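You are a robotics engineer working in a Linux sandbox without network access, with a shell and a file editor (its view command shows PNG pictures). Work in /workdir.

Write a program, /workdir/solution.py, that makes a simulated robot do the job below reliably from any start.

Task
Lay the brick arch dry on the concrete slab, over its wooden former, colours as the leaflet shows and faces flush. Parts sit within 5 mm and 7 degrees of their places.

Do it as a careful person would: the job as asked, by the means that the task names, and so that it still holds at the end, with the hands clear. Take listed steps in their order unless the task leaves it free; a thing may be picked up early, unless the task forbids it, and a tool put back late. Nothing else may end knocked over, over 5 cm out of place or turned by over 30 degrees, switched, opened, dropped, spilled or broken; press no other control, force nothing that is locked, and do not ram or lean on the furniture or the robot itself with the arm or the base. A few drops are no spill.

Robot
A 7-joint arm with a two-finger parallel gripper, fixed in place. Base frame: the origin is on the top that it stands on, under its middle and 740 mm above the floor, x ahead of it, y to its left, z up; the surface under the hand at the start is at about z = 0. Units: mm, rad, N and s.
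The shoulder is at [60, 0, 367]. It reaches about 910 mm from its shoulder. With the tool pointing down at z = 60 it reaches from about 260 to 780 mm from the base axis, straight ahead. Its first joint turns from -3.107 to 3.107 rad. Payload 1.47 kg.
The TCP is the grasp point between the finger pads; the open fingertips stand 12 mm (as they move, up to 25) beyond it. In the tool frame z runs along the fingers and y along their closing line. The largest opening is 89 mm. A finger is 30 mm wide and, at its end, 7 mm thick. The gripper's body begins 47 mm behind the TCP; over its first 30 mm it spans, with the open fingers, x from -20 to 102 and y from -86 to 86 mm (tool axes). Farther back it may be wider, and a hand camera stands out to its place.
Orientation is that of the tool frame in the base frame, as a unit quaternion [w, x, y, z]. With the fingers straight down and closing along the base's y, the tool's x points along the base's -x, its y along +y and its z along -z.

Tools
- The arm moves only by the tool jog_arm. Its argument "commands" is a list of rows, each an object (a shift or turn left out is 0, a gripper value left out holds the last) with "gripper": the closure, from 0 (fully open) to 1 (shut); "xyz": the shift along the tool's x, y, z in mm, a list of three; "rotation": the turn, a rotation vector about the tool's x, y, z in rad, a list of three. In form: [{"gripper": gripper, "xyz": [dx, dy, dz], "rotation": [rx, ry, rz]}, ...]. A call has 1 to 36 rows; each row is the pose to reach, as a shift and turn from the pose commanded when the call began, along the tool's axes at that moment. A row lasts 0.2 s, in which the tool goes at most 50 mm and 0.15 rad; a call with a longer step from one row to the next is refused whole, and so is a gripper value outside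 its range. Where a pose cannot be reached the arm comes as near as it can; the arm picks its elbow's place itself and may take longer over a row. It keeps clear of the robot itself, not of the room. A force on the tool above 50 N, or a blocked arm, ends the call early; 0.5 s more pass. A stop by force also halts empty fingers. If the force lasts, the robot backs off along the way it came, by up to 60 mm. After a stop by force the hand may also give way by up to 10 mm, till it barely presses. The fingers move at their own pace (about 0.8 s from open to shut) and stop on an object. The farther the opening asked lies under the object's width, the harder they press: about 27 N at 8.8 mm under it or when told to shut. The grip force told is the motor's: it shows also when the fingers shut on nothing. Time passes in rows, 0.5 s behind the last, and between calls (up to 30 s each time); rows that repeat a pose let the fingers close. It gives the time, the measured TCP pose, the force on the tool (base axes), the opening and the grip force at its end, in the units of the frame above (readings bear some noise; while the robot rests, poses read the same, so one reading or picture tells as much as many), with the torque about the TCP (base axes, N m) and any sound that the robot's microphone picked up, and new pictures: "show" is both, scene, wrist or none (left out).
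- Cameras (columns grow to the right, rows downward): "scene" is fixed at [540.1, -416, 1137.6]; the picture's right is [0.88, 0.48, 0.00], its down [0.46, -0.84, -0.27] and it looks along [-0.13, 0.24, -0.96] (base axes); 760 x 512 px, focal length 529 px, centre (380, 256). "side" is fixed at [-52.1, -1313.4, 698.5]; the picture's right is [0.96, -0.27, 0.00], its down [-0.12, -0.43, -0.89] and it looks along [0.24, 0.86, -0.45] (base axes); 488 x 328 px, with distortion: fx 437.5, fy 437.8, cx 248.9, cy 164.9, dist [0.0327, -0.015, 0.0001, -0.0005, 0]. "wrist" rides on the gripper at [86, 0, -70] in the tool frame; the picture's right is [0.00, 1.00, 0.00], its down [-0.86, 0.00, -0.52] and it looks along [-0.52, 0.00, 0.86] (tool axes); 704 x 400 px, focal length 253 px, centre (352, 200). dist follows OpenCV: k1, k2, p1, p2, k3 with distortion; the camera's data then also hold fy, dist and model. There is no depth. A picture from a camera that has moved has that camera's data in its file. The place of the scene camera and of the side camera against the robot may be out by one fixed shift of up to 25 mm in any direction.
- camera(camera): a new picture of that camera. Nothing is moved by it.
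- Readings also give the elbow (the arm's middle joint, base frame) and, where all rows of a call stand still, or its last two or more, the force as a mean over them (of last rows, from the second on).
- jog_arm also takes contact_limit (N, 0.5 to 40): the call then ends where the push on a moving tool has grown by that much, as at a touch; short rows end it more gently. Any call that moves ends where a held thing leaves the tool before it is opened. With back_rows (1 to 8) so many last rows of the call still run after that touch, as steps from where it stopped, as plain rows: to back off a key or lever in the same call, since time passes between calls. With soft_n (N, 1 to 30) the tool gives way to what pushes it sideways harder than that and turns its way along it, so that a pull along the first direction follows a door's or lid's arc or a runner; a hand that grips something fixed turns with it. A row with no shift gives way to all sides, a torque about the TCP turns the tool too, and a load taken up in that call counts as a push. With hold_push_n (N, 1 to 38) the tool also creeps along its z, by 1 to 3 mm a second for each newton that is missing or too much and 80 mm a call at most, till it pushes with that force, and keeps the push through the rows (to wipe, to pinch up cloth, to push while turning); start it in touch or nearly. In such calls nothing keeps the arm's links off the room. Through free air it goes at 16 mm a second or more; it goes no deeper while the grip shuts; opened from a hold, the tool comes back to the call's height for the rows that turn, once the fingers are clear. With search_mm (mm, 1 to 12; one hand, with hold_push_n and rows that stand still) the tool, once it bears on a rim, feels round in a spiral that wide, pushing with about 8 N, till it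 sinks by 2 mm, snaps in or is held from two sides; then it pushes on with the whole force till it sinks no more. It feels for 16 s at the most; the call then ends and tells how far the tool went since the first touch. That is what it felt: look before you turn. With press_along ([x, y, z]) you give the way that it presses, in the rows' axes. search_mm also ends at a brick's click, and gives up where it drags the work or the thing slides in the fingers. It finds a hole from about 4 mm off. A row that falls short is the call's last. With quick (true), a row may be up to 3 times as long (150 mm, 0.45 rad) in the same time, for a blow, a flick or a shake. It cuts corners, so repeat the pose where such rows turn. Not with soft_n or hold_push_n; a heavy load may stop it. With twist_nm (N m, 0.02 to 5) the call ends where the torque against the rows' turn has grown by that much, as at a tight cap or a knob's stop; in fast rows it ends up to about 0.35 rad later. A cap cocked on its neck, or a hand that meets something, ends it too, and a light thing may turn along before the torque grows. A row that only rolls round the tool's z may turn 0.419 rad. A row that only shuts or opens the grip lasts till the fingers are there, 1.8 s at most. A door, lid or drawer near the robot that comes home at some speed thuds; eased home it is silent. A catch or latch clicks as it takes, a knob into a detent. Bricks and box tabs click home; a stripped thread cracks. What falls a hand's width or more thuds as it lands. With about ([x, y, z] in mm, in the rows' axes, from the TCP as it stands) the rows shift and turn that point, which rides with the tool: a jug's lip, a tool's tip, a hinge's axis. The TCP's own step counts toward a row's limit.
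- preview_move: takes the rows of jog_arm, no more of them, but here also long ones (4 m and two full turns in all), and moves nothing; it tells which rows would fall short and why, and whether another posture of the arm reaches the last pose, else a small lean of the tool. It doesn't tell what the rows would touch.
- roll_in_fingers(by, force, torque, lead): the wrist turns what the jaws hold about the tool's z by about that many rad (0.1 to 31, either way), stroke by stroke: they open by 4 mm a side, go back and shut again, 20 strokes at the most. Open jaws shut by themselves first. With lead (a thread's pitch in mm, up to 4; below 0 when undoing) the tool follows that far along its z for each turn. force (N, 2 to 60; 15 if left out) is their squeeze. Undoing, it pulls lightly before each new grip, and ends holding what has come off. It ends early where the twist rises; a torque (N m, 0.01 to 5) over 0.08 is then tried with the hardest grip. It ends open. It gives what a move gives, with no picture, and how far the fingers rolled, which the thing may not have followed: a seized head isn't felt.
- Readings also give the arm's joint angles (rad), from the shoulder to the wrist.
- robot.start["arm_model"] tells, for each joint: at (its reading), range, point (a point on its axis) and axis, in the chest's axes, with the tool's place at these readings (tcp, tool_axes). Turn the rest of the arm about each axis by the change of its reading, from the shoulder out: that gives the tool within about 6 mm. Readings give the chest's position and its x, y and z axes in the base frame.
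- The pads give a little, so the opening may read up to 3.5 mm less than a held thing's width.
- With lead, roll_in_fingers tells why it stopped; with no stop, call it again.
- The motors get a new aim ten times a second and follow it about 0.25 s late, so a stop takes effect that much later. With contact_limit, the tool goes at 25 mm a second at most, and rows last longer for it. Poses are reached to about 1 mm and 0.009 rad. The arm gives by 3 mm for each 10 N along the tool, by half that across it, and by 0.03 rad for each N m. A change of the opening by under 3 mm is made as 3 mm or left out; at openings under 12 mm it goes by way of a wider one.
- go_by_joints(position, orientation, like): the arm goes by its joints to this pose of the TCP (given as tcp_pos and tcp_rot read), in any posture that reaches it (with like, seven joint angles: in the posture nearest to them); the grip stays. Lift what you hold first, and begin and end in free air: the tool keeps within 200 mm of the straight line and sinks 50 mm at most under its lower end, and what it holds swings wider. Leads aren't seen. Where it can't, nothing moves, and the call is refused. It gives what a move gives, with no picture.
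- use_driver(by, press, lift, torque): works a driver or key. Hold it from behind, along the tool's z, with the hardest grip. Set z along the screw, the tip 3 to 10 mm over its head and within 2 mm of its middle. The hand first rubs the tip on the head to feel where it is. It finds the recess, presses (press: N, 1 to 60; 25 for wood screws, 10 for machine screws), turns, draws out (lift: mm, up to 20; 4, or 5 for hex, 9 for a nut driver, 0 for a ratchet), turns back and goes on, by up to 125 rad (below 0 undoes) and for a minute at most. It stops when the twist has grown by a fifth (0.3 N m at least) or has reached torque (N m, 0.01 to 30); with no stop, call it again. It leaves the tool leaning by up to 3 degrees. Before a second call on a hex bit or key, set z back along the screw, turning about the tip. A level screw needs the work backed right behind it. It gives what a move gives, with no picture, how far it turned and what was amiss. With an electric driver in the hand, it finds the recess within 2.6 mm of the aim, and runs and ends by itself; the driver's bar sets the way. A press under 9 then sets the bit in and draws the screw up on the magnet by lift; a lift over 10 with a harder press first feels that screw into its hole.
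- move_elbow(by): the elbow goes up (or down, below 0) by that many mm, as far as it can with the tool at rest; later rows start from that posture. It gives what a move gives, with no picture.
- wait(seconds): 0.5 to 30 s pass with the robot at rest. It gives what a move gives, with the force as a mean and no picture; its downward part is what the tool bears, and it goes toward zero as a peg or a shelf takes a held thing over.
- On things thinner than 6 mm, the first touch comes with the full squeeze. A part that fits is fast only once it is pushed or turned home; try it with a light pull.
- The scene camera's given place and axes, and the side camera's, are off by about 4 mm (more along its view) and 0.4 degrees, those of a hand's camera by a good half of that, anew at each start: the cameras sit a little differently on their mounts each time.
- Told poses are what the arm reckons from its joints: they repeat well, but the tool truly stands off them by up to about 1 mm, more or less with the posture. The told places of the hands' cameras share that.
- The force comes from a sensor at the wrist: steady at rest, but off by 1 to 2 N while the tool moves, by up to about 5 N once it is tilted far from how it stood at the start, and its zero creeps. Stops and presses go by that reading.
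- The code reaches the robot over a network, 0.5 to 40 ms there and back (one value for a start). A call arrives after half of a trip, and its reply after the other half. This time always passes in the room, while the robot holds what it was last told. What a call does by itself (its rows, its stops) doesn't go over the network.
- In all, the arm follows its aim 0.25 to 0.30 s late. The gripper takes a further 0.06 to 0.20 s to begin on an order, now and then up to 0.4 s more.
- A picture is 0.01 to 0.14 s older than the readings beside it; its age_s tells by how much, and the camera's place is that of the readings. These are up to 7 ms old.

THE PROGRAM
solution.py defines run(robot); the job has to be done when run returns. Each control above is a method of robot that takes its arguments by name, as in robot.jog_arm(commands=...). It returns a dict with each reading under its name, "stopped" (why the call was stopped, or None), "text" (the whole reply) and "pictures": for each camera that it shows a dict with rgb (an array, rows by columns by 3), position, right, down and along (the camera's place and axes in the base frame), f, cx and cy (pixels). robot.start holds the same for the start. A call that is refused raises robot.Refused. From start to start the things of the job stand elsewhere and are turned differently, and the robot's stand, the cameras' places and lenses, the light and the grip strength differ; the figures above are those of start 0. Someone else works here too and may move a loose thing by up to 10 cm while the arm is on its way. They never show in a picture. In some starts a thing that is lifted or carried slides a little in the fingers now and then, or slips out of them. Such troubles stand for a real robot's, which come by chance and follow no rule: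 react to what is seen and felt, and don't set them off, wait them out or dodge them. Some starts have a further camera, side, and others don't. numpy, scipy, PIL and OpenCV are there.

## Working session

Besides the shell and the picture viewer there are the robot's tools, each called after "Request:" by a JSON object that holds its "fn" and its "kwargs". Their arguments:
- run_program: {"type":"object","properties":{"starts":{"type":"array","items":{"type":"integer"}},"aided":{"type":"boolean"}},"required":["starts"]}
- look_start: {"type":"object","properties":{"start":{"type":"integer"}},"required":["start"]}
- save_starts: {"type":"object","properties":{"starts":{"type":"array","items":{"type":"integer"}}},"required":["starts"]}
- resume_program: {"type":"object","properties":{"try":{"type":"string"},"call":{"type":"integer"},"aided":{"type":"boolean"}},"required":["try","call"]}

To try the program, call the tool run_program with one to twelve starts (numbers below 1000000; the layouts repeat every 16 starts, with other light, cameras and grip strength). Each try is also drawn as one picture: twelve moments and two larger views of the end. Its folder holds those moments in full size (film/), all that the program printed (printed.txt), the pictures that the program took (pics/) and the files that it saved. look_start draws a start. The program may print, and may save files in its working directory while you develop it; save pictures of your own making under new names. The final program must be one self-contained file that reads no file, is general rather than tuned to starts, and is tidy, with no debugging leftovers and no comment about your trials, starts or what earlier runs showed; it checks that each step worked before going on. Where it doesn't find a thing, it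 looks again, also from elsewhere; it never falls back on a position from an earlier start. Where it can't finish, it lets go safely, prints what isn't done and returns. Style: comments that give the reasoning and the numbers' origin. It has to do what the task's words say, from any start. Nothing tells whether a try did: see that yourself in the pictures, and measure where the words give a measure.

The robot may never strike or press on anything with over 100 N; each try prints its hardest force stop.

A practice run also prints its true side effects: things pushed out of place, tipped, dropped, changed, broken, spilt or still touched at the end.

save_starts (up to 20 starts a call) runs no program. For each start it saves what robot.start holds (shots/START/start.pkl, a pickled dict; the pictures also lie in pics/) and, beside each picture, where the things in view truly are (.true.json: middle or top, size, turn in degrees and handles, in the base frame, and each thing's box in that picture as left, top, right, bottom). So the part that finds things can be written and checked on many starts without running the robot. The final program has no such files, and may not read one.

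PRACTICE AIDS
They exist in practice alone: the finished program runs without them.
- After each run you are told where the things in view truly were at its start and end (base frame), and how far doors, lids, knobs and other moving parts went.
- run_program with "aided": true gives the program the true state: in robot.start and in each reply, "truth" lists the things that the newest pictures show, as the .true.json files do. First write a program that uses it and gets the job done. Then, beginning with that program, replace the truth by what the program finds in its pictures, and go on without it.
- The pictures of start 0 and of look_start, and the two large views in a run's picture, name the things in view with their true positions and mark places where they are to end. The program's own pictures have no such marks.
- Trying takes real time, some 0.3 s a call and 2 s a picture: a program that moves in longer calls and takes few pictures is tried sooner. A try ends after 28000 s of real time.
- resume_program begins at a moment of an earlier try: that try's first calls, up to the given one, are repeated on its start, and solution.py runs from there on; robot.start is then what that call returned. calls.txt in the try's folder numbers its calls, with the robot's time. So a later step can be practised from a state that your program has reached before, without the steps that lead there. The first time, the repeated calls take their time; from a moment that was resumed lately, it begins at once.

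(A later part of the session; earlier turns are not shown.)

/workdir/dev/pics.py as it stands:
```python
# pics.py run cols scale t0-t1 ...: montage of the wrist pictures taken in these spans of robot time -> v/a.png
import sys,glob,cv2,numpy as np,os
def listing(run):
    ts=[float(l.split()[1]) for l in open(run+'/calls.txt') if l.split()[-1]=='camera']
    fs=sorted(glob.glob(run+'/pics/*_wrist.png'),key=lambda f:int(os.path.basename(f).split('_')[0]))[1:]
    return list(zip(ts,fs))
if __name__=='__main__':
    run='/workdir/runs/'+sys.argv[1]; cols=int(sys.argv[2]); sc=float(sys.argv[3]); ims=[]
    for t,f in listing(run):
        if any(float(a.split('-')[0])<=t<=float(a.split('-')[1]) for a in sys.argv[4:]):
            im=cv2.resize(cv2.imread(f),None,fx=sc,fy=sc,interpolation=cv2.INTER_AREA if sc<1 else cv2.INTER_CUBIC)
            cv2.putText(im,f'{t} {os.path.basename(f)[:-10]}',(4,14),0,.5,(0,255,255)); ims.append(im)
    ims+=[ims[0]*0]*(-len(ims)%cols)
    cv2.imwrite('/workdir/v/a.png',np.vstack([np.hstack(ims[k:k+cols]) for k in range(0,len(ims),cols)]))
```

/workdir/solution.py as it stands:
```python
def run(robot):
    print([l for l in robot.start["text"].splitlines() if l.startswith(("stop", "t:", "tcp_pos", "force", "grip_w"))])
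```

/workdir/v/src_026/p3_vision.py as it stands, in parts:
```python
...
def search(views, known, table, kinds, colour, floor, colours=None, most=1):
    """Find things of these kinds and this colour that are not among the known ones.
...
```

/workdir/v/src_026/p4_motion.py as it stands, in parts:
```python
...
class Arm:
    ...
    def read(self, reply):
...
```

Request:
{"fn": "resume_program", "kwargs": {"try": "026_start1117", "call": 434}}

```text
start 1117: the program ran to its end; ended at 631 s after 0 calls; force stops 0; side effects: arch wedge1b is still touched; picture: runs/029_start1117/film.png
truly, at the start (base frame, mm): wooden former middle [390.0, -156.0, 87.0], turned -139.0 degrees; red straight brick middle [514.0, -156.0, 15.0], turned 127.0 degrees; red straight brick middle [412.0, 162.0, 15.0], turned 94.0 degrees; beige straight brick middle [448.0, -244.0, 15.0], turned 176.0 degrees; beige straight brick middle [613.0, -31.0, 15.0], turned 88.0 degrees; red straight brick middle [101.0, -417.0, 15.0], turned 127.0 degrees; red straight brick middle [762.0, 407.0, 15.0], turned -73.0 degrees; beige wedge brick middle [210.0, -113.0, 20.0], turned 69.0 degrees; beige wedge brick middle [641.0, 95.0, 20.0], turned 66.0 degrees; red wedge brick middle [146.0, -263.0, 20.0], turned 61.0 degrees; red wedge brick middle [705.0, 331.0, 20.0], turned 43.0 degrees; beige wedge brick middle [307.0, -340.0, 33.0], turned 79.0 degrees; beige wedge brick middle [503.0, 210.0, 33.0], turned 89.0 degrees; red wedge brick middle [533.0, 310.0, 33.0], turned 118.0 degrees; red wedge brick middle [670.0, 212.0, 33.0], turned -80.0 degrees; grey keystone middle [775.0, 199.0, 42.0], turned -136.0 degrees
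truly, at the end (base frame, mm): wooden former middle [435.0, 4.0, 109.0], turned -135.0 degrees; red straight brick middle [349.0, -82.0, 37.0], turned 45.0 degrees; red straight brick middle [350.0, -80.0, 97.0], turned 45.0 degrees; beige straight brick middle [349.0, -82.0, 67.0], turned 45.0 degrees; beige straight brick middle [522.0, 93.0, 67.0], turned 45.0 degrees; red straight brick middle [522.0, 91.0, 37.0], turned -135.0 degrees; red straight brick middle [611.0, -52.0, 15.0], turned 178.0 degrees; beige wedge brick middle [520.0, 90.0, 102.0], turned -135.0 degrees; beige wedge brick middle [349.0, -80.0, 132.0], turned -131.0 degrees; red wedge brick middle [362.0, -69.0, 170.0], turned 47.0 degrees; red wedge brick middle [705.0, 331.0, 20.0], turned 43.0 degrees; beige wedge brick middle [307.0, -340.0, 33.0], turned 79.0 degrees; beige wedge brick middle [503.0, 210.0, 33.0], turned 89.0 degrees; red wedge brick middle [533.0, 310.0, 33.0], turned 118.0 degrees; red wedge brick middle [670.0, 212.0, 33.0], turned -80.0 degrees; grey keystone middle [775.0, 199.0, 42.0], turned -136.0 degrees
['t: 631.2', 'tcp_pos: [713.9, 340.1, 30.1]', 'force: [-0.2, -0.4, 0.9]', 'grip_width: 49.9']
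```

```bash
cd /workdir && cp v/final_026.py solution.py; python3 dev/pics.py 026_start1117 3 0.66 360-407 425-450 620-647 680-683
```

```text
(no output)
```

View /workdir/v/a.png

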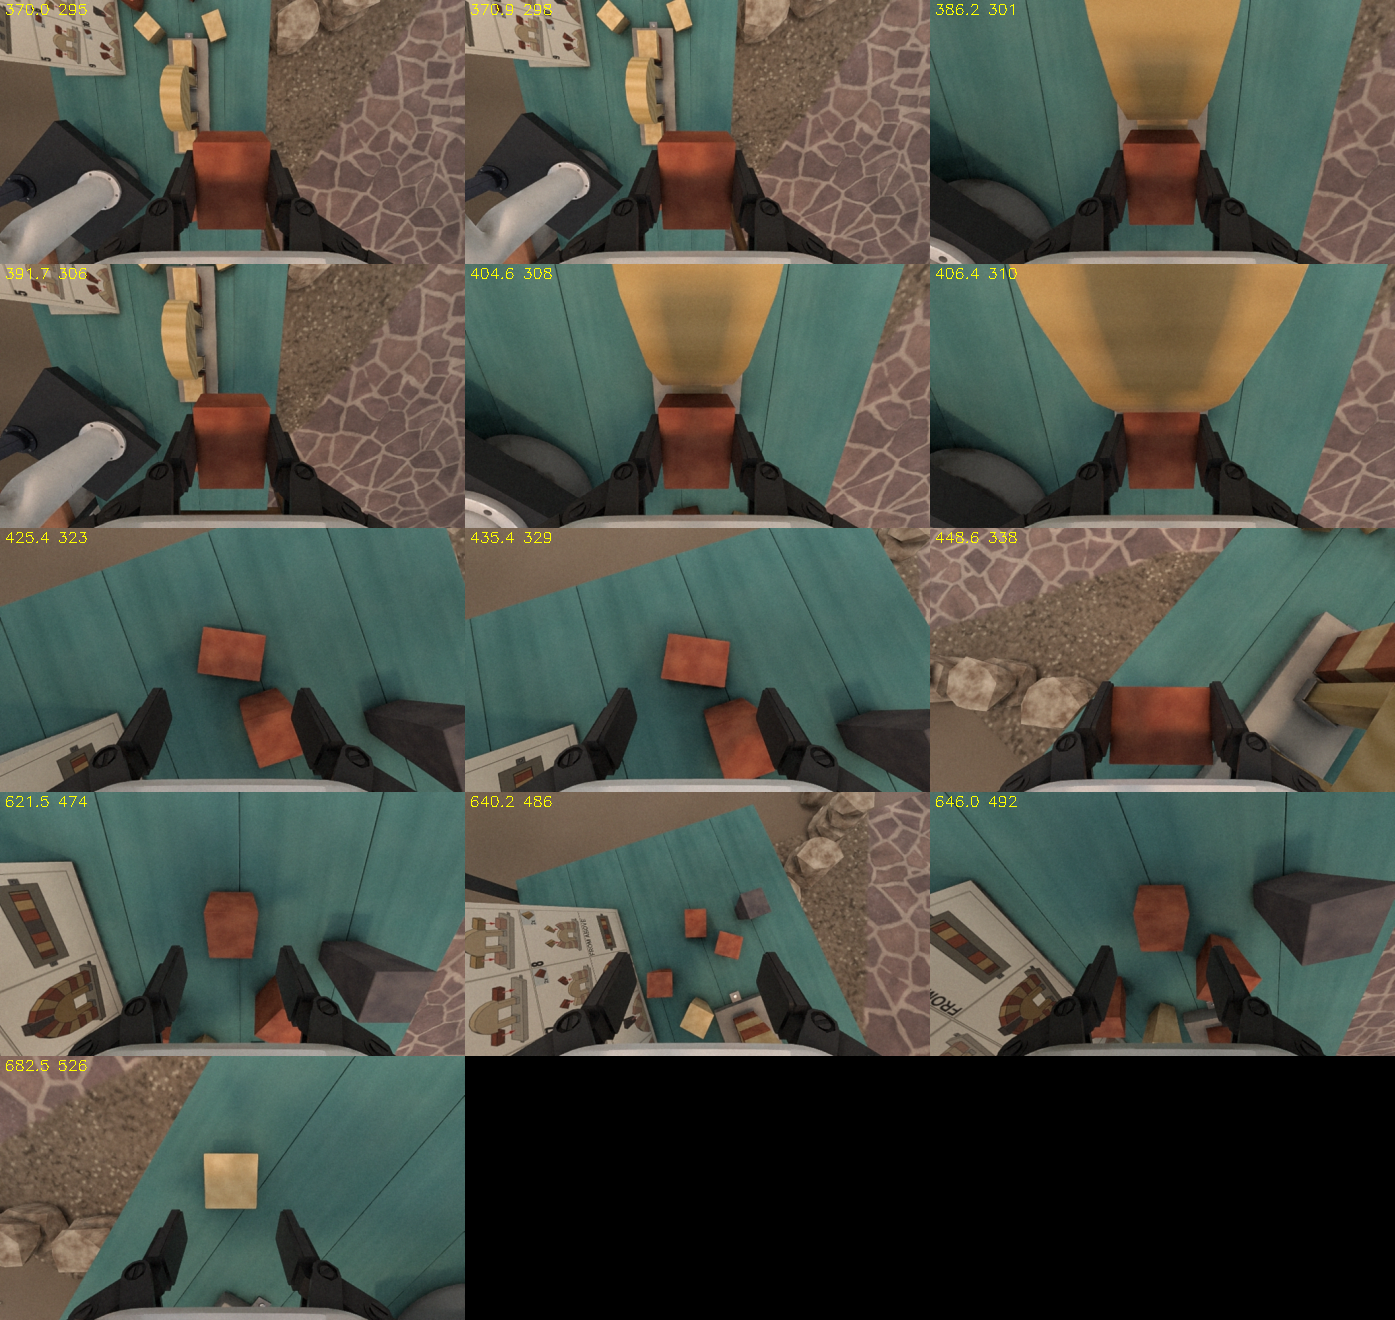

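```bash
cd /workdir && cat src/p5_plan.py | sed -n 1,200p
```

```text
# ---------------------------------------------------------------------------------------------
# Planning
# ---------------------------------------------------------------------------------------------

HOVER = 80.0        # from this far back the camera sees a part whole, and all round it
OFFER = 30.0        # a part is held this far off its seat while both are measured
LIFT = 50.0         # the slow first stretch of a lift, after which the grip is checked
SKEWS = np.array([-24, -16, -8, 8, 16, 24]) * DEG
SKEW_WIDENING = 40.0    # mm of opening for each rad, when the 30 mm wide pads bear with their edges
EASY = 2.9          # the cost up to which a move is made without looking for a better way


@functools.cache
def hand_points(opening):
    """Points all over the hand, in the tool frame, and the leeway that each one needs."""
    hand = hand_at(np.eye(4), opening)
    fingers, body = hand.kind.solids[:2], hand.kind.solids[2:]
    groups = [s.skin(6) for s in fingers] + [s.skin(15) for s in body]
    leeway = np.concatenate([np.full(len(g), 0 if k < 2 else 4) for k, g in enumerate(groups)])
    return place(hand.T, np.vstack(groups)), leeway


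class Obstacles:
    """The table's top and some things, for asking how near the robot would come to them."""

    def __init__(self, things, table=True):
        self.ground = 0 if table else -np.inf
        solids = [(thing, solid) for thing in things for solid in thing.kind.body]
        normals = [solid.normals @ thing.T[:3, :3].T for thing, solid in solids]
        self.planes = [(n, (solid.offsets + n @ thing.T[:3, 3])[:, None])
                       for n, (thing, solid) in zip(normals, solids)]
        self.middles = np.array([place(thing.T, solid.middle) for thing, solid in solids])
        self.radii = np.array([solid.radius for _, solid in solids])
        self.own = np.array([thing is COLUMN for thing, _ in solids])

    def gap(self, points, leeway=0, skip=False):
        """The least distance of the points, less their leeway; 40 mm stands for plenty."""
        middle = (points.max(0) + points.min(0)) / 2
        reach = (np.linalg.norm(points - middle, axis=1) + leeway).max()
        least = min((points[:, 2] - leeway).min() - self.ground, 40)
        apart_by = np.linalg.norm(self.middles - middle, axis=1) - self.radii - reach
        for k in np.flatnonzero((apart_by < least) > skip):
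            normals, offsets = self.planes[k]
            beyond = normals @ points.T - offsets
            distance = beyond.max(0)
            if len(normals) == 6 and distance.min() > 0:    # faces about square to each other
                distance = np.sqrt((beyond.clip(0) ** 2).sum(0))
            least = min(least, (distance - leeway).min())
        return least

    def hand_gap(self, tool, opening):
        points, leeway = hand_points(2 * round(opening / 2))
        return self.gap(place(tool, points), leeway)

    def links_gap(self, joints):
        """The same for the wrist and the forearm, as a chain of balls.

        The balls grow toward the elbow, which may wander a little. The arm keeps clear of its
        own column by itself.
        """
        tool, elbow, wrist = links(joints)
        flange, knuckle = place(tool, [-Z * 170, -Z * WRIST_TO_TCP])
        balls = np.vstack([np.linspace(flange, knuckle, 3), np.linspace(wrist, elbow, 7)[:5]])
        return self.gap(balls, np.array([44, 46, 52, 62, 66, 74, 82, 90]), self.own)

    def arm_gap(self, tool):
        """That gap for a pose of the tool; -1 if it is out of reach."""
        joints = joints_for(tool)
        return -1 if joints is None else self.links_gap(joints)


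class Grasp:
    """The tool's pose in a part's frame, the width there, and the share of the pads that bears.

    With a skew, the hand comes turned by that angle about the vertical, and the closing jaws
    turn the part on the table till it lies square to them, or till it jams between them.
    """

    def __init__(self, T, width, bearing, middle, skew=0.0):
        self.T, self.width, self.bearing, self.middle, self.skew = T, width, bearing, middle, skew
        self.opening = min(width + 18 + 60 * abs(skew), FULL_OPENING)

    def squared(self, part, opening=0.0):
        """The part's pose once the jaws have closed on it, or have stopped at this opening."""
        jammed = np.clip((opening - self.width) / SKEW_WIDENING, 0, abs(self.skew))
        pivot = place(part.T, self.middle)
        return pose(pivot, Z * (self.skew - np.sign(self.skew) * jammed)) @ shifted(part.T, -pivot)

    def on(self, part):
        """The tool's pose as it grips the part."""
        return self.squared(part) @ self.T


@functools.cache
def grasps_of(kind):
    """All the ways to pinch a kind of part, every 10 degrees round each closing line."""
    pad = np.array(list(itertools.product(np.linspace(-13, 13, 5), [0], np.linspace(-35, -2, 7))))
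    grasps = []
    for solid, anchor, axis in kind.holds:
        for y, angle in itertools.product((axis, -axis), np.arange(0, 360, 10) * DEG):
            z = pose(turn=axis * angle)[:3, :3] @ np.roll(axis, 1)
            rate = solid.normals @ y
            for across, depth in itertools.product((0, -7, 7, -14, 14), (3, 7, 10.5, 15, 20)):
                tips = frame(anchor + across * np.cross(y, z) + depth * z, np.cross(y, z), y, z)
                points = place(tips, pad)
                room = solid.offsets - points @ solid.normals.T
                half = (room[:, rate > 0.5] / rate[rate > 0.5]).min(1) * (room.min(1) > 0)
                bears = half > max(half.max() - 2.5, 0)     # the pads give by about that much
                width = 2 * half.max()
                if bears.mean() > 0.3 and width < FULL_OPENING - 4:
                    grasps.append(Grasp(tips @ pose(-Z * fingertip(width)), width, bears.mean(),
                                        points[bears].mean(0)))
    return grasps


def offered(seat):
    """The pose in which a part waits before its seat."""
    return shifted(seat.T, OFFER * seat.way_out)


def way_off(part):
    """The shifts that lift a part; from under the robot's plate it is first drawn out."""
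    points = place(part.T, part.kind.skin)
    for out in (distance * way for distance in range(0, 150, 10) for way in (X, Y, -Y, -X)):
        if min(STAND.distance(points + out + height * Z).min() for height in (30, 60, 90)) > 6:
            break
    return [out + 5 * Z, out + LIFT * Z] if out.any() else [LIFT * Z]


def pick_gap(part, grasp, shifts, others, everything):
    """The least room on the way to a part, round the closing fingers and on lifting it."""
    tool = grasp.on(part)
    hover = tool @ pose(-Z * HOVER)
    yield others.hand_gap(tool, grasp.width)
    yield everything.hand_gap(tool, grasp.opening) + 3 * (grasp.opening == FULL_OPENING)
    yield from (others.arm_gap(T) for T in (tool, hover, shifted(tool, shifts[-1])))
    for share in (0.25, 0.6, 1):
        yield others.hand_gap(tool @ pose(-Z * HOVER * share), grasp.opening)
        yield others.hand_gap(shifted(hover, Z * 120 * share), grasp.opening)
        for a, b in zip([0 * Z, *shifts], shifts):
            yield others.hand_gap(shifted(tool, a + (b - a) * share), grasp.width)
    if grasp.skew:
        yield others.gap(place(shifted(grasp.squared(part), Z * 6), part.kind.skin))


def put_gap(seat, held, width, others):
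    """The same for setting a part down, held in this pose of the tool frame, and leaving it."""
    tool = seat.T @ inverse(held)
    offer, hover = offered(seat) @ inverse(held), tool @ pose(-Z * HOVER)
    yield others.hand_gap(tool, width)
    yield others.hand_gap(tool, width + 14)
    yield from (others.arm_gap(T) for T in (tool, offer, hover))
    for share in (0.25, 0.6, 1):
        yield others.hand_gap(shifted(tool, OFFER * share * seat.way_out), width)
        yield others.hand_gap(tool @ pose(-Z * HOVER * share), width + 14)
        yield others.hand_gap(shifted(offer, Z * 120 * share), width)


def least(gaps, needed=2.5):
    """The least of the gaps; gives up at the first that is too narrow.

    2.5 mm cover the errors of the arm and of the camera, which are about 1 mm each.
    """
    result = np.inf
    for gap in gaps:
        result = min(result, gap)
        if result < needed:
            return -np.inf
    return result


def best_move(part, seats, things, barred=(), limit=np.inf, skews=(0,)):
    """The cheapest (cost, grasp, seat) that takes a part to one of the seats; None if none does.

    The cost counts against a leaning hand (1 for a lean of 1 rad), little pad on the part, a long
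    lever to its centre of mass, a skew, a long way and narrow gaps. barred holds tool poses that
    have just failed.
    """
    rest = [thing for thing in things if thing is not part]
    others, everything = Obstacles(rest), Obstacles([*rest, part])
    grasps = [Grasp(g.T, g.width, g.bearing, g.middle, skew) for g in grasps_of(part.kind)
              for skew in skews if not skew or abs(g.T[:3, 1] @ part.T[2, :3]) < 0.05]
    if not (seats and grasps):
        return None
    fingers = np.array([grasp.T[:3, 2] for grasp in grasps])
    levers = np.array([grasp.middle for grasp in grasps]) - part.kind.centre
    weakness = np.array([1.5 * (1 - grasp.bearing) + 4 * abs(grasp.skew) for grasp in grasps])

    def strain(T):
        lean = np.arccos(np.clip(-fingers @ T[2, :3], -1, 1))
        lever = np.linalg.norm(levers @ T[:2, :3].T, axis=1) / part.kind.radius
        return np.where(lean < 76 * DEG, lean ** 2, np.inf) + 2 * lever ** 2

    ends = [Seat(seat.kind, seat.colour, seat.T @ S, seat.way_out)
            for seat in seats for S in part.kind.symmetries]
    costs = np.array([strain(end.T) + np.linalg.norm(end.centre - part.centre) / 1500
                      for end in ends]) + weakness + strain(part.T)
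    shifts = way_off(part)
```

```bash
cd /workdir && for r in runs/01[3-9]* runs/02[01]* runs/025*; do [ -f $r/log.txt ] && { n=$(grep -c DROPPED $r/log.txt); m=$(grep -c '^MOVE\| MOVE' $r/log.txt); [ $n -gt 0 ] && echo -n "$(basename $r):$n/$m "; }; done; echo; for r in runs/022* runs/023* runs/026*; do n=$(grep -c slipped $r/printed.txt); [ $n -gt 0 ] && echo -n "$(basename $r):$n "; done; echo; python3 dev/pics.py 026_start1117 3 0.66 700-720
```

```text
013_start12:3/59 013_start9:1/18 014_start103:1/20 015_start201:2/19 015_start207:1/20 015_start209:2/21 015_start211:6/25 016_start301:10/44 016_start302:11/46 016_start303:10/38 016_start304:2/19 016_start305:12/38 016_start306:2/10 016_start307:10/42 016_start309:1/1 017_start403:1/18 017_start404:1/9 017_start405:1/19 017_start407:1/21 017_start411:2/13 017_start414:1/21 017_start415:2/20 018_start498:2/22 018_start499:2/5 018_start500:17/50 018_start503:17/37 018_start504:15/56 018_start507:1/1 018_start509:18/58 018_start510:1/4 019_start611:1/19 019_start612:2/22 019_start614:1/17 019_start619:2/19 019_start620:1/2 019_start621:1/21 021_start704:1/19 021_start706:3/22 021_start708:1/20 021_start709:4/27 021_start712:1/20 021_start714:2/22 021_start717:3/21 025_start904:4/27 025_start908:1/19 025_start912:1/19 025_start913:1/18 025_start914:1/28 025_start915:8/26 
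022_start801:3 022_start802:3 022_start806:1 022_start808:3 022_start810:2 022_start811:1 023_start904:3 023_start905:1 023_start906:4 023_start909:1 023_start910:2 023_start911:3 023_start912:3 023_start915:1 026_start1109:1 026_start1111:2 026_start1114:1 026_start1117:4 
```

```bash
cd /workdir && sed -n 275,400p src/p5_plan.py; grep -n -B6 -A3 DROPPED runs/021_start709/log.txt | cut -c1-190 | head -60
```

```text
        if on_its_side(part.at(stance)) or likeness(stance, seat) < -0.1:
            continue
        places = resting_places(part, things, table, [stance])
        for _ in range(5):
            move = any_move(part, places, things, barred)
            if not move or best and move[0] > best[0]:
                break
            onward = best_move(part.at(move[2].T), [seat], rest, limit=EASY + 1)
            if onward and not (best and best[0] < move[0] + onward[0]):
                best = (move[0] + onward[0], *move[1:])
            if onward and onward[0] < EASY / 2:
                break
            places = [place for place in places if place.error_to(move[2].T)[1] > 0.4]
    return best


def move_to_turn(part, seat, things, table, barred):
    """For a part that is too far round for one fresh grip: to a stance nearer to its seat's.

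    A brick on its side may also be set on an edge, 25 degrees short, to tip the rest of the way.
    """
    kind = part.kind
    trials = [[T] for T in sorted(kind.stances, key=lambda T: -likeness(T, seat))
              if likeness(T, seat) > likeness(part.T, seat) + 0.1 and not on_its_side(part.at(T))]
    if on_its_side(part):
        trials.append([kind.resting_on(-(pose(turn=np.cross(T[:3, 1], Z) * tip) @ T)[2, :3])
                       for T in kind.stances[:2] if not on_its_side(part.at(T))
                       for tip in (-25 * DEG, 25 * DEG)])
    moves = (best_move(part, resting_places(part, things, table, stances), things, barred)
             for stances in trials)
    return next(filter(None, moves), None)


def raised(tool, height):
    """A pose at that height at least, drawn in or out till the arm reaches it; and its joints.

    go_by_joints takes no posture with the elbow near the mast.
    """
    offset = (tool[:3, 3] - SHOULDER) * [1, 1, 0]
    toward_easy = unit(offset) * np.sign(450 - np.linalg.norm(offset))
    for pull in range(0, 300, 30):
        trial = shifted(tool, pull * toward_easy + max(height - tool[2, 3], 0) * Z)
        joints = joints_for(trial)
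        if joints is not None and COLUMN.distance(links(joints)[1]) > 115:
            return trial, joints
    return tool, None


def inward(centre, table):
    """The shift that brings a load 100 mm within the table and the arm's reach, should it fall.

    With the hand leaning, the arm reaches a brick up to some 820 mm out from its shoulder.
    """
    out = (centre - SHOULDER) * [1, 1, 0]
    shift = -unit(out) * max(np.linalg.norm(out) - 720, 0)
    for corner, outward in zip(table, unit(table - np.roll(table, 1, 0))):
        shift = shift - outward * max((centre + shift - corner) @ outward + 100, 0)
    return shift


def route(start, joints, goal, opening, load, things, table):
    """A pose to rise to from the start, and postures to swing through to near the goal; or None.

    joints are the angles at the start, if they are known; they hold where no rise is needed.

    The way keeps 20 mm from all known things and passes above any brick, known or not, that rests
    on the table. Each stop on it begins at its lowest and is raised till the swings are clear.
    """
    obstacles = Obstacles(things)
    carried = np.zeros((0, 3)) if load is None else place(load.T, load.kind.skin)
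    points, leeway = hand_points(2 * round(opening / 2))
    points, leeway = np.vstack([points, carried]), np.r_[leeway, np.zeros(len(carried))]

    def is_clear(angles, slack=0):
        outline = place(links(angles)[0], points)
        return (outline[:, 2].min() > KEY_LENGTH + 10 - slack
                and obstacles.gap(outline, leeway) > 20 - slack
                and obstacles.links_gap(angles) > -2 * slack)

    def is_open(foot, up):
        """Whether a straight line keeps 7 mm from all things, or about as much as its foot does."""
        needed = np.clip(obstacles.gap(place(foot, points), leeway) - 1, 1, 7)
        return all(obstacles.gap(place(T, points), leeway) > needed
                   for T in straight(foot, up, 6) if apart(foot, T)[0] > 15)

    def stops_above(foot, asides):
        """Ever higher clear poses, with their joints; an end must be reached in a straight line."""
        is_end = foot is start or foot is goal
        for height in np.arange(max(foot[2, 3], 100), max(foot[2, 3] + 1, 500), 25):
            for aside in asides:
                up, angles = raised(shifted(foot, aside), height)
                if foot is start and joints is not None and apart(up, start)[0] < 5:
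                    if is_clear(joints, slack=5):   # the arm never stands quite as was planned
                        yield start, joints
                        break
                elif angles is not None and is_clear(angles) and (not is_end or is_open(foot, up)):
                    yield up, angles
                    break

    def lowest_way(asides):
        safer = [inward(place(start, load.centre), table)] if load else []
        ladders = [stops_above(start, safer + asides), stops_above(goal, asides)]
        stops = [next(ladder, None) for ladder in ladders]
        if load and all(stops):     # a swing of 0.7 rad bulges by 30 to 40 mm
            hops = int(abs(stops[1][1] - stops[0][1])[:6].max() / 0.7) + 1
            for angles in np.linspace(stops[0][1], stops[1][1], hops + 1)[1:-1]:
                foot = shifted(links(angles)[0], -Z * links(angles)[0][2, 3])
                ladders.insert(-1, stops_above(foot, [inward(place(foot, load.centre), table)]))
                stops.insert(-1, next(ladders[-2], None))
        k = 0
        while all(stops) and k < len(stops) - 1:
            slack = 5 * (stops[k][0] is start)
            if all(is_clear(angles, slack) for angles in joint_steps(stops[k][1], stops[k + 1][1])):
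                k += 1
            else:
                lower = min(k, k + 1, key=lambda i: stops[i][0][2, 3])
                stops[lower], k = next(ladders[lower], None), max(lower - 1, 0)
        return (stops[0][0], [angles for _, angles in stops[1:]]) if all(stops) else None

    # The ends slant only where they have to.
    ring = sorted((pose(turn=Z * angle)[:3, 0] for angle in np.arange(0, 360, 60) * DEG),
                  key=lambda way: way @ (goal - start)[:3, 3])
    asides = [0 * Z] + [far * way for far in (50, 110) for way in ring]
    return lowest_way(asides[:1]) or lowest_way(asides)
140-    jog 228.4 5 [597.4 -99.1  29.8] err [ 0.25 -0.51 -0.13] 4.76 F [-0.3 -0.3 -0.1] w 68.5 elb 1 
141-    jog 229.6 1 [597.3 -99.2  29.6] err [ 0.02 -0.35 -0.27] 5.92 F [-0.2 -0.2 -0.5] w 50.0 elb 0 
142-    jog 231.5 7 [596.9 -98.8  79.7] err [-0.25 -0.21 -0.23] 3.69 F [ 0.  -0.4 -2.4] w 50.0 elb 1 
143-    jog 232.7 3 [596.9 -98.6 125.2] err [-0.13  0.1   0.2 ] 1.84 F [-0.4 -0.4 -2.4] w 50.0 elb 1 
144-    jog swing 234.2 [505.4   2.3 197.4] err [ 46.8  -22.83 -11.69] 317.82 jerr 0.21 w 35.7 the held thing left the tool; the commanded pose is now the measured one
145-    jog 234.9 1 [506.2  -0.5 196.9] err [ 0.8 -2.8 -0.5] 10.58 F [-0.1 -0.3 -1. ] w 35.7 elb 1 
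146:  DROPPED [503.54  -1.44 181.81]
147-    jog 238.1 5 [505.6  -0.6 257.2] err [-0.2  -1.5   0.05] 5.29 F [-0.3 -0.4 -0.2] w 35.7 elb 0 
148-    jog 239.5 1 [505.6  -0.7 257. ] err [-0.1  -0.85 -0.17] 2.65 F [-0.3 -0.5 -0.3] w 88.8 elb 1 
149-    jog swing 240.7 [434.1 -28.4 334.2] err [-0.21  0.14  0.47] 5.39 jerr 0.01 w 88.8 
--
442-  refit beige wedge brick [ 192.2  -251.4    20.65] moved [-0.76 -0.35 -0.14] 0.35 match 0.96 True
443-    jog 560.9 2 [ 188.8 -254.3   97.1] err [ 0.02 -0.34 -0.1 ] 6.62 F [-0.5  0.  -0.6] w 68.5 elb 1 
444-    jog 564.2 5 [ 189.4 -253.8   32.4] err [0.4  0.01 0.2 ] 6.62 F [-0.5 -0.3 -0.5] w 68.5 elb 5 
445-    jog 565.3 1 [ 189.3 -253.5   32.4] err [0.1 0.3 0.1] 6.64 F [ 0.   0.9 -0.1] w 50.0 elb 5 
446-    jog 567.2 7 [ 189.2 -254.3   82.2] err [ 0.2  -0.49 -0.  ] 5.71 F [-0.4 -0.2 -0.5] w 35.7 elb 2 stopped in row 7: the held thing left the tool; the commanded pose is now the measured
447-    jog 567.9 1 [ 189.1 -254.2   82.1] err [-0.1  0.1 -0.1] 2.0 F [-0.2 -0.2 -0.4] w 35.7 elb 2 
448:  DROPPED [ 191.9  -252.11   70.32]
449-    jog 571.1 5 [ 189.1 -254.3  141.9] err [-0.05 -0.05 -0.25] 1.0 F [-0.6 -0.3 -0.6] w 35.7 elb 5 
450-    jog 572.5 1 [ 189.1 -254.3  141.8] err [-0.03 -0.02 -0.22] 0.5 F [-0.5 -0.4 -0.7] w 88.8 elb 5 
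451-    jog swing 574.4 [ 347.6 -194.   228.2] err [0.44 0.33 0.52] 4.14 jerr 0.03 w 88.8 
--
504-    jog 633.4 7 [ 193.3 -456.7   95.3] err [-0.22 -0.48  0.74] 3.4 F [-0.7  0.  -3.2] w 50.0 elb 0 
505-    jog 634.8 4 [ 193.4 -456.6  150. ] err [-0.01 -0.14  0.  ] 1.7 F [-0.8 -0.2 -2.7] w 50.0 elb 1 
506-    jog swing 636.4 [ 164.5 -392.3  175.7] err [0.67 0.05 0.7 ] 3.59 jerr 0.04 w 50.0 
507-    jog swing 637.6 [ 191.9 -285.9  151.2] err [0.62 0.31 1.19] 5.65 jerr 0.03 w 42.8 
508-    jog swing 638.1 [ 191.5 -286.   150.8] err [ -73.59 -119.04  -43.63] 577.41 jerr 0.48 w 35.7 the held thing left the tool; the commanded pose is now the measured one
509-    jog 638.9 1 [ 191.6 -286.2  151. ] err [ 0.1 -0.2  0.2] 2.82 F [-0.5 -0.3 -0.3] w 35.7 elb 1 
510:  DROPPED [ 193.09 -286.96  137.35]
511-    jog 642.0 5 [ 191.7 -286.   210.8] err [ 0.15  0.1  -0.1 ] 1.41 F [-0.3 -0.2 -0.5] w 35.7 elb 2 
512-    jog 643.4 1 [ 191.8 -286.   210.7] err [ 0.18  0.05 -0.15] 0.7 F [-0.3 -0.2 -0.6] w 88.8 elb 2 
513-    jog 644.5 3 [ 204.3 -312.9  210.7] err [ 0.04  0.37 -0.07] 2.47 F [-0.7 -0.4 -0.3] w 88.8 elb 2 
--
707-  refit beige wedge brick [ 167.86 -404.3    20.51] moved [-0.55 -0.02  0.25] 0.66 match 0.91 True
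708-    jog 885.7 2 [ 159.6 -419.9   94.5] err [ 0.32 -0.49 -0.16] 5.03 F [-0.4 -0.2 -0.5] w 68.9 elb 2 
709-    jog 889.0 5 [ 164.7 -409.1   30.7] err [-0.21  0.39  0.03] 5.03 F [-0.4 -0.5 -0.8] w 68.9 elb 1 
710-    jog 890.2 1 [ 164.8 -409.1   30.7] err [-0.01  0.2   0.01] 2.52 F [-0.4 -0.2  1.7] w 50.0 elb 1 
711-    jog 891.8 7 [ 165.1 -409.4   80.8] err [0.19 0.09 0.13] 7.31 F [ 0.1  0.2 -0.3] w 35.7 elb 3 stopped in row 7: the held thing left the tool; the commanded pose is now the measured on
712-    jog 892.5 1 [ 164.7 -409.    80.5] err [-0.4  0.4 -0.3] 2.82 F [ 0.  -0.2 -0.5] w 35.7 elb 3 
713:  DROPPED [ 167.89 -404.24   70.34]
714-    jog 895.7 5 [ 164.9 -409.8  140.7] err [ 0.   -0.6   0.05] 1.41 F [-0.4 -0.4 -0.6] w 35.7 elb 5 
715-    jog 897.1 1 [ 164.9 -409.9  140.7] err [ 0.   -0.4   0.03] 0.7 F [-0.4 -0.4 -0.5] w 88.8 elb 5 
716-    jog swing 899.9 [ 289.4 -387.5  313.4] err [ 0.04 -0.19  0.51] 3.04 jerr 0.12 w 88.8 
```

```bash
cd /workdir && cat > dev/t30.py <<'E'
# natural slips: where they began, what the arm did, where the part was found
import re,glob,numpy as np
vec=lambda s:np.array([float(x) for x in s.replace(',',' ').split()])
for r in sorted(glob.glob('runs/01[3457]*')+glob.glob('runs/019*')+glob.glob('runs/021*')):
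    try: L=open(r+'/log.txt').read().splitlines()
    except Exception: continue
    for i,l in enumerate(L):
        if 'DROPPED' not in l: continue
        p=vec(re.search(r'\[(.*?)\]',l).group(1))
        mv=next(x for x in L[i::-1] if x.lstrip().startswith('MOVE'))
        name=re.search(r'MOVE \d+ (.*?) \[',mv).group(1)
        stop=next((x for x in L[i:i-4:-1] if 'left the tool' in x),'')
        how='swing' if 'swing' in stop else 'jog' if stop else '?'
        err=re.search(r'err \[(.*?)\]',stop); left=np.linalg.norm(vec(err.group(1))[:2]) if err else 0
        prev=[x for x in L[:i] if ' jog' in x]; k=prev.index(stop) if stop else -1
        t=lambda x:float(re.search(r'jog (?:swing )?([\d.]+)',x).group(1)); P=lambda x:vec(re.search(r'\[(.*?)\]',x).group(1))
        gone=np.linalg.norm((P(prev[k])-P(prev[k-1]))[:2]); dt=t(prev[k])-t(prev[k-1])
        # time since the grip
        g=max(j for j in range(len(prev[:k+1])) if re.search(r'jog [\d.]+ 1 ',prev[j]) and P(prev[j])[2]<150) if k>0 else 0
        nxt=next((x for x in L[i:] if x.lstrip().startswith('MOVE') and name in x),None)
        q=vec(re.search(r'\[(.*?)\]',nxt).group(1)) if nxt else None
        print(r[5:8],r.split('start')[1],name[:12].ljust(12),how.ljust(5),p.round(),f'gone {gone:.0f} left {left:.0f} dt {dt:.1f} since {t(prev[k])-t(prev[g]):.1f}', 'next', None if q is None else int(np.linalg.norm((q-p)[:2])))
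E
python3 dev/t30.py
```

```text
013 12 beige straig swing [472. 263. 219.] gone 139 left 105 dt 1.6 since 5.7 next 50
013 12 beige wedge  swing [321. -45. 188.] gone 142 left 26 dt 1.5 since 5.3 next None
013 12 red straight jog   [302.  -8. 209.] gone 0 left 0 dt 1.3 since 3.2 next 5
013 9 red straight jog   [474. 426. 160.] gone 1 left 1 dt 1.4 since 3.4 next 244
014 103 beige wedge  jog   [256. -63.  70.] gone 0 left 0 dt 0.6 since 0.0 next 2
015 201 red wedge br swing [374. 407. 250.] gone 139 left 13 dt 1.7 since 5.8 next 735
015 201 red wedge br jog   [ 387. -258.   86.] gone 0 left 0 dt 1.6 since 1.6 next 5
015 207 beige straig swing [ 369. -247.  236.] gone 92 left 94 dt 1.3 since 5.5 next 325
015 209 red wedge br jog   [ 303. -265.  228.] gone 0 left 0 dt 1.8 since 3.8 next 4
015 209 red wedge br swing [ 358. -205.  267.] gone 83 left 199 dt 2.0 since 6.4 next 720
015 211 red straight jog   [ 445. -153.   64.] gone 0 left 0 dt 1.7 since 1.7 next 5
015 211 beige wedge  jog   [ 280. -410.   86.] gone 1 left 1 dt 1.7 since 1.7 next 0
015 211 beige wedge  jog   [798. 202.  87.] gone 1 left 0 dt 1.8 since 1.8 next 3
015 211 red wedge br jog   [385. 196. 320.] gone 1 left 0 dt 2.2 since 4.2 next 94
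015 211 grey keyston jog   [766.  82. 333.] gone 27 left 3 dt 2.7 since 4.6 next 116
015 211 grey keyston jog   [  81. -412.   73.] gone 0 left 0 dt 1.7 since 1.7 next 2
017 403 red wedge br jog   [677. 263. 117.] gone 1 left 1 dt 1.6 since 3.5 next 7
017 404 wooden forme jog   [  11. -401.  216.] gone 1 left 1 dt 1.4 since 159.2 next 325
017 405 beige straig jog   [593. -96.  62.] gone 1 left 1 dt 1.6 since 1.6 next 0
017 407 grey keyston swing [453.  48. 166.] gone 267 left 1 dt 1.7 since 6.6 next 102Traceback (most recent call last):
  File "/workdir/dev/t30.py", line 19, in <module>
    g=max(j for j in range(len(prev[:k+1])) if re.search(r'jog [\d.]+ 1 ',prev[j]) and P(prev[j])[2]<150) if k>0 else 0
      ~~~^^^^^^^^^^^^^^^^^^^^^^^^^^^^^^^^^^^^^^^^^^^^^^^^^^^^^^^^^^^^^^^^^^^^^^^^^^^^^^^^^^^^^^^^^^^^^^^^
ValueError: max() iterable argument is empty
```

```bash
cd /workdir && sed -i 's/P(prev\[j\])\[2\]<150) if k>0 else 0/P(prev[j])[2]<150) if k>0 and any(re.search(r"jog [\\d.]+ 1 ",x) and P(x)[2]<150 for x in prev[:k+1]) else 0/' dev/t30.py && python3 dev/t30.py | tail -n +21
```

```text
017 411 wooden forme jog   [305. 210. 178.] gone 1 left 1 dt 2.2 since 112.0 next None
017 411 beige wedge  swing [400. 176. 251.] gone 74 left 1 dt 2.3 since 17.4 next None
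017 414 beige straig swing [ 420. -148.  110.] gone 114 left 95 dt 1.4 since 4.6 next 72
017 415 beige straig swing [ 360. -215.  169.] gone 100 left 36 dt 1.5 since 7.5 next 23
017 415 beige straig jog   [ 381. -208.   63.] gone 1 left 1 dt 1.5 since 1.5 next 0
019 611 beige wedge  swing [661. 143. 265.] gone 0 left 192 dt 0.7 since 5.8 next 29
019 612 beige straig jog   [313.  64. 209.] gone 0 left 0 dt 1.9 since 3.9 next 1
019 612 beige straig jog   [ 439. -116.  325.] gone 20 left 100 dt 2.6 since 10.0 next 4
019 614 beige straig swing [422. 282. 143.] gone 65 left 124 dt 1.9 since 5.0 next 291
019 619 red wedge br swing [370. -32. 201.] gone 142 left 29 dt 1.5 since 5.0 next 32
019 619 beige wedge  swing [443.  58. 200.] gone 118 left 24 dt 1.7 since 5.0 next 244
019 620 wooden forme swing [ 272. -381.  206.] gone 194 left 91 dt 1.4 since 193.0 next None
019 621 wooden forme jog   [ 389. -156.  154.] gone 1 left 1 dt 1.9 since 12.1 next 2
021 704 beige wedge  jog   [ 284. -285.   71.] gone 1 left 0 dt 2.2 since 2.2 next 2
021 706 red straight jog   [487. 216.  64.] gone 1 left 1 dt 1.9 since 1.9 next 2
021 706 beige wedge  swing [451.   3. 256.] gone 223 left 8 dt 3.2 since 6.5 next 235
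021 706 beige wedge  swing [ 370. -204.  139.] gone 152 left 82 dt 1.4 since 4.7 next 33
021 708 beige wedge  swing [567. 147. 212.] gone 83 left 129 dt 1.8 since 5.7 next 668
021 709 beige straig swing [504.  -1. 182.] gone 136 left 52 dt 1.5 since 4.6 next 173
021 709 beige wedge  jog   [ 192. -252.   70.] gone 1 left 1 dt 1.9 since 1.9 next 7
021 709 beige wedge  swing [ 193. -287.  137.] gone 0 left 140 dt 0.5 since 6.7 next 528
021 709 beige wedge  jog   [ 168. -404.   70.] gone 0 left 0 dt 1.6 since 1.6 next 3
021 712 beige wedge  jog   [206.  30.  70.] gone 0 left 0 dt 1.8 since 1.8 next 0
021 714 red wedge br jog   [ 111. -353.  140.] gone 1 left 1 dt 1.6 since 3.5 next 7
021 714 red wedge br swing [ 430. -146.  211.] gone 114 left 82 dt 1.5 since 7.8 next 184
021 717 beige straig jog   [614. -32.  65.] gone 1 left 0 dt 1.6 since 1.6 next 1
021 717 red straight swing [607. -55. 133.] gone 216 left 1 dt 2.6 since 8.1 next 2
021 717 red wedge br jog   [670. 213. 137.] gone 0 left 0 dt 1.3 since 3.3 next 167
```

```bash
cd /workdir && grep -n -B4 DROPPED runs/025_start904/log.txt | cut -c1-170 | tail -26; cat runs/025_start904/printed.txt | tail -8; cat dev/inject.py; cat dev/pt.py | head -30
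```

```text
126-    jog 199.3 5 [471.3 182.   31.8] err [0.1  0.16 0.07] 3.68 F [ 0.2 -0.1  0.1] w 68.4 elb 10 
127-    jog 200.4 1 [471.4 181.9  31.8] err [ 0.15 -0.02  0.03] 1.84 F [-0.4 -0.5  1.6] w 50.0 elb 10 
128-    jog 202.1 7 [471.8 181.9  82.4] err [0.6  0.06 0.67] 5.54 F [ 0.1 -0.2  0. ] w 35.6 elb 4 stopped in row 7: the held thing left the tool; the commanded pose is no
129-    jog 202.8 1 [471.9 182.   82.4] err [0.1 0.1 0. ] 1.99 F [ 0.2 -0.2  0. ] w 35.6 elb 3 
130:  DROPPED [471.4  183.21  65.28]
--
220-    jog swing 316.8 [200.  194.2 200.5] err [-0.04 -0.06  0.49] 6.06 jerr 0.0 w 50.0 
221-  INJECT drop [199.85 186.6  181.  ]
222-    jog 317.9 1 [200.  194.4 200.2] err [-0.02  0.17 -0.06] 1.09 F [-0.1  0.   0.1] w 64.4 elb 1 
223-    jog 319.1 1 [200.  194.4 200.2] err [-0.01  0.08 -0.03] 0.54 F [-0.1 -0.1  0.1] w 35.6 elb 1 
224:  DROPPED [199.87 186.8  180.7 ]
--
536-    jog 732.8 5 [280.9 534.2  35.7] err [ 0.15 -0.61  0.16] 3.38 F [ 0.4  0.1 -0.2] w 68.4 elb 1 
537-    jog 734.2 1 [280.9 534.4  35.8] err [ 0.08 -0.1   0.18] 7.27 F [-0.2  0.1 -0.3] w 50.0 elb 2 
538-    jog 735.8 7 [280.4 534.8  85.7] err [-0.35 -0.01  0.16] 6.45 F [ 0.2  0.2 -0.3] w 35.6 elb 1 stopped in row 6: the held thing left the tool; the commanded pose is
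539-    jog 736.6 1 [280.4 534.7  85.6] err [ 0.  -0.1 -0.1] 1.69 F [ 0.4  0.1 -0.3] w 35.6 elb 1 
540:  DROPPED [281.81 538.52  64.86]
--
872-    jog 1143.0 7 [450.6 497.6  97.2] err [-0.25  0.01 -0.01] 4.9 F [ 0.3  0.2 -2.8] w 50.0 elb 24 
873-    jog 1144.5 4 [432.5 474.1 150. ] err [0.3 0.1 0. ] 3.81 F [ 0.5  0.4 -2.8] w 50.0 elb 26 
874-    jog swing 1147.4 [423.7 301.7 220.2] err [ 9.56 24.25 -4.84] 254.27 jerr 0.37 w 35.6 the held thing left the tool; the commanded pose is now the measured one
875-    jog 1148.1 1 [423.2 302.7 219.7] err [-0.5  1.  -0.5] 2.81 F [ 0.3  0.2 -0.1] w 35.6 elb 1 
876:  DROPPED [422.86 306.86 207.14]
The beige straight brick is taken off the slab.
The red straight brick is taken off the slab.
The wooden former is taken off the slab.
The beige straight brick has slipped out of the fingers.
No move is left, so all is looked at again.
The beige wedge brick has slipped out of the fingers.
Stopped: a beige wedge brick is nowhere to be seen.
Not laid: beige wedge brick, red wedge brick, red wedge brick, grey keystone


# practice only: lets go of the held part now and then, to exercise the recovery
_run = run
def run(robot):
    rng = np.random.default_rng(int(robot.start["pictures"]["wrist"]["rgb"].sum()))
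    sites = []; init = Site.__init__
    def remember(self, arm): init(self, arm); sites.append(self)
    Site.__init__ = remember
    def hooked(name, p):
        plain = getattr(Arm, name)
        def method(arm, *a, **k):
            ok = plain(arm, *a, **k)
            site = sites[0]
            if site.held and arm.opening > arm.wanted + 5 and rng.random() < p and Obstacles(site.obstacles).hand_gap(arm.tool, arm.opening + 14) > 2:
                log('  INJECT', name, site.in_hand.centre); w = arm.wanted; arm.grip(min(w + 28, 88.8)); arm.grip(w)
            return ok
        setattr(Arm, name, method)
    hooked('swing', 0.17); hooked('line', 0.015)
    _run(robot)
# offline planner test on a try's world.pkl:  pt.py '<run glob>'
import sys,glob,os,time,pickle
sys.path.insert(0,'/workdir'); import solution; from solution import *
solution.log=lambda *a:None
KINDS=[STRAIGHT,WEDGE,KEYSTONE,FORMER,SLAB,LEAFLET]
def world(run,name='world'):
    table,w=pickle.load(open('/workdir/runs/'+run+'/'+name+'.pkl','rb'))
    things=[Thing(KINDS[k],c,T) for k,c,T in w]
    site=Site(None); site.table=table; site.wall=wall_behind(table)
    site.slab=[t for t in things if t.kind is SLAB][0]; site.seats=arch_seats(site.slab.T)
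    site.fixtures+=[t for t in things if t.kind in KINDS[4:]]; site.parts=[t for t in things if t.kind in KINDS[:4]]
    return site
def play(site,steps=40,upto=16):
    m=Mason(None,site); out=[]; at=hand_down([450,0,370],0)
    for _ in range(steps):
        laid=m.laid()
        if all(laid[:upto]): break
        t0=time.time(); k=laid.index(None)
        try: part,(c,g,end)=m.choose(site.seats[k],laid)
        except Trouble as e: out.append(f'TROUBLE {k} {e} {time.time()-t0:.0f}s'); break
        tool=g.on(part)
        there=route(at,None,tool@pose(-Z*HOVER),g.opening,None,site.obstacles,site.table)
        back=route(shifted(tool,way_off(part)[-1]),None,offered(end)@g.T,g.width,part.at(inverse(g.T)),[t for t in site.obstacles if t is not part],site.table)
        lean=lambda T: round(np.degrees(np.arccos(-(T@g.T)[2,2]*.99999)))
        out.append(f'{k}{"" if site.on_slab(end) else " ASIDE"+str(part.centre.round().astype(int))}:{c:.1f}{" SKEW%.0f"%(g.skew/DEG) if g.skew else ""}'+(f' w{g.width:.0f} {lean(part.T)}/{lean(end.T)}' if c>1.3 else '')+(f' {time.time()-t0:.0f}s' if time.time()-t0>5 else '')+('' if there and back else f' NOROUTE{bool(there)}{bool(back)}'))
        if not(there and back): m.barred.append(tool); continue
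        m.barred.clear(); part.T=end.T if site.on_slab(end) else part.at(end.T).settled().T; at=end.T@g.T@pose(-Z*HOVER)
    else: out.append('TROUBLE endless')
    return out
def draw(site,extra=(),sc=.45):
```

View /workdir/v/a.png

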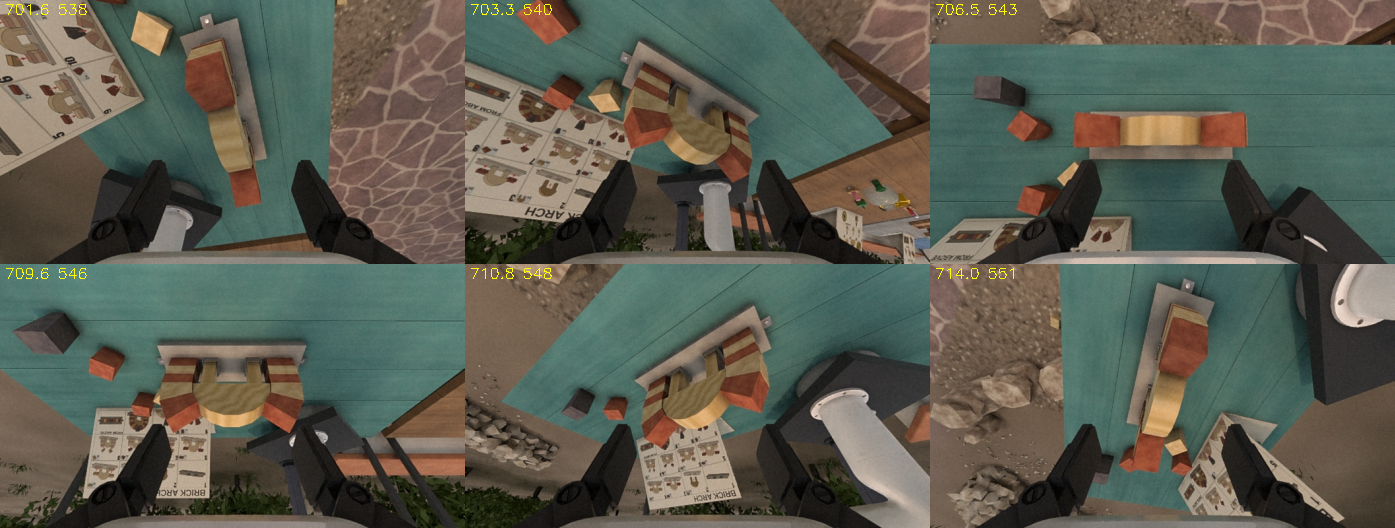

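```bash
cd /workdir && for r in runs/01[3-9]* runs/02[015]*; do [ -f $r/log.txt ] && grep -H "passed its limit\|blocked" $r/log.txt | grep -v "outcome" | sed 's/runs.//; s/.log.txt//; s/(the readings.*//; s/elb [0-9None]* //; s/err .*\] w/w/' | cut -c1-170; done | head -50; python3 -c "import mujoco" 2>&1 | tail -1
```

```text
021_start704:    jog 130.3 3 [  15.9 -228.1  234.6] w 43.9 stopped in row 3: the arm was blocked (arm near the robot's body); the commanded pose is now the measured one
```

```bash
cd /workdir && python3 - <<'E'
import re,glob,numpy as np
vec=lambda s:np.array([float(x) for x in s.split()])
rows=[]
for r in sorted(glob.glob('runs/021*')):
    L=[l for l in open(r+'/log.txt').read().splitlines() if re.match(r'\s+jog',l)]
    for a,b in zip(L,L[1:]):
        if 'swing' in b and 'left' not in b:
            t=lambda x:float(re.search(r'jog (?:swing )?([\d.]+)',x).group(1)); P=lambda x:vec(re.search(r'\[(.*?)\]',x).group(1))
            w=float(re.search(r' w ([\d.]+)',b).group(1))
            if 40<w<60: rows.append((np.linalg.norm(P(b)-P(a)),t(b)-t(a),P(a)[2],P(b)[2]))
rows=np.array(rows); print(len(rows))
for lo,hi in ((0,10),(10,40),(40,80),(80,130),(130,200),(200,300),(300,600)):
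    m=(rows[:,0]>=lo)&(rows[:,0]<hi)
    if m.any(): print(lo,hi,m.sum(),'dt pct',np.percentile(rows[m,1],[0,20,50,80]).round(2))
print('heights',np.percentile(rows[:,2],[10,50,90]),np.percentile(rows[:,3],[10,50,90]))
E
```

```text
406
0 10 8 dt pct [0.8  0.8  0.85 1.06]
10 40 9 dt pct [0.8  0.9  0.9  1.04]
40 80 14 dt pct [1.   1.38 1.6  1.82]
80 130 67 dt pct [1.   1.3  1.5  1.88]
130 200 186 dt pct [1.1 1.5 1.9 2.6]
200 300 116 dt pct [1.3 1.7 2.2 2.9]
300 600 6 dt pct [1.6 1.7 2.1 2.4]
heights [149.25 174.7  283.05] [150.15 241.7  324.8 ]
```

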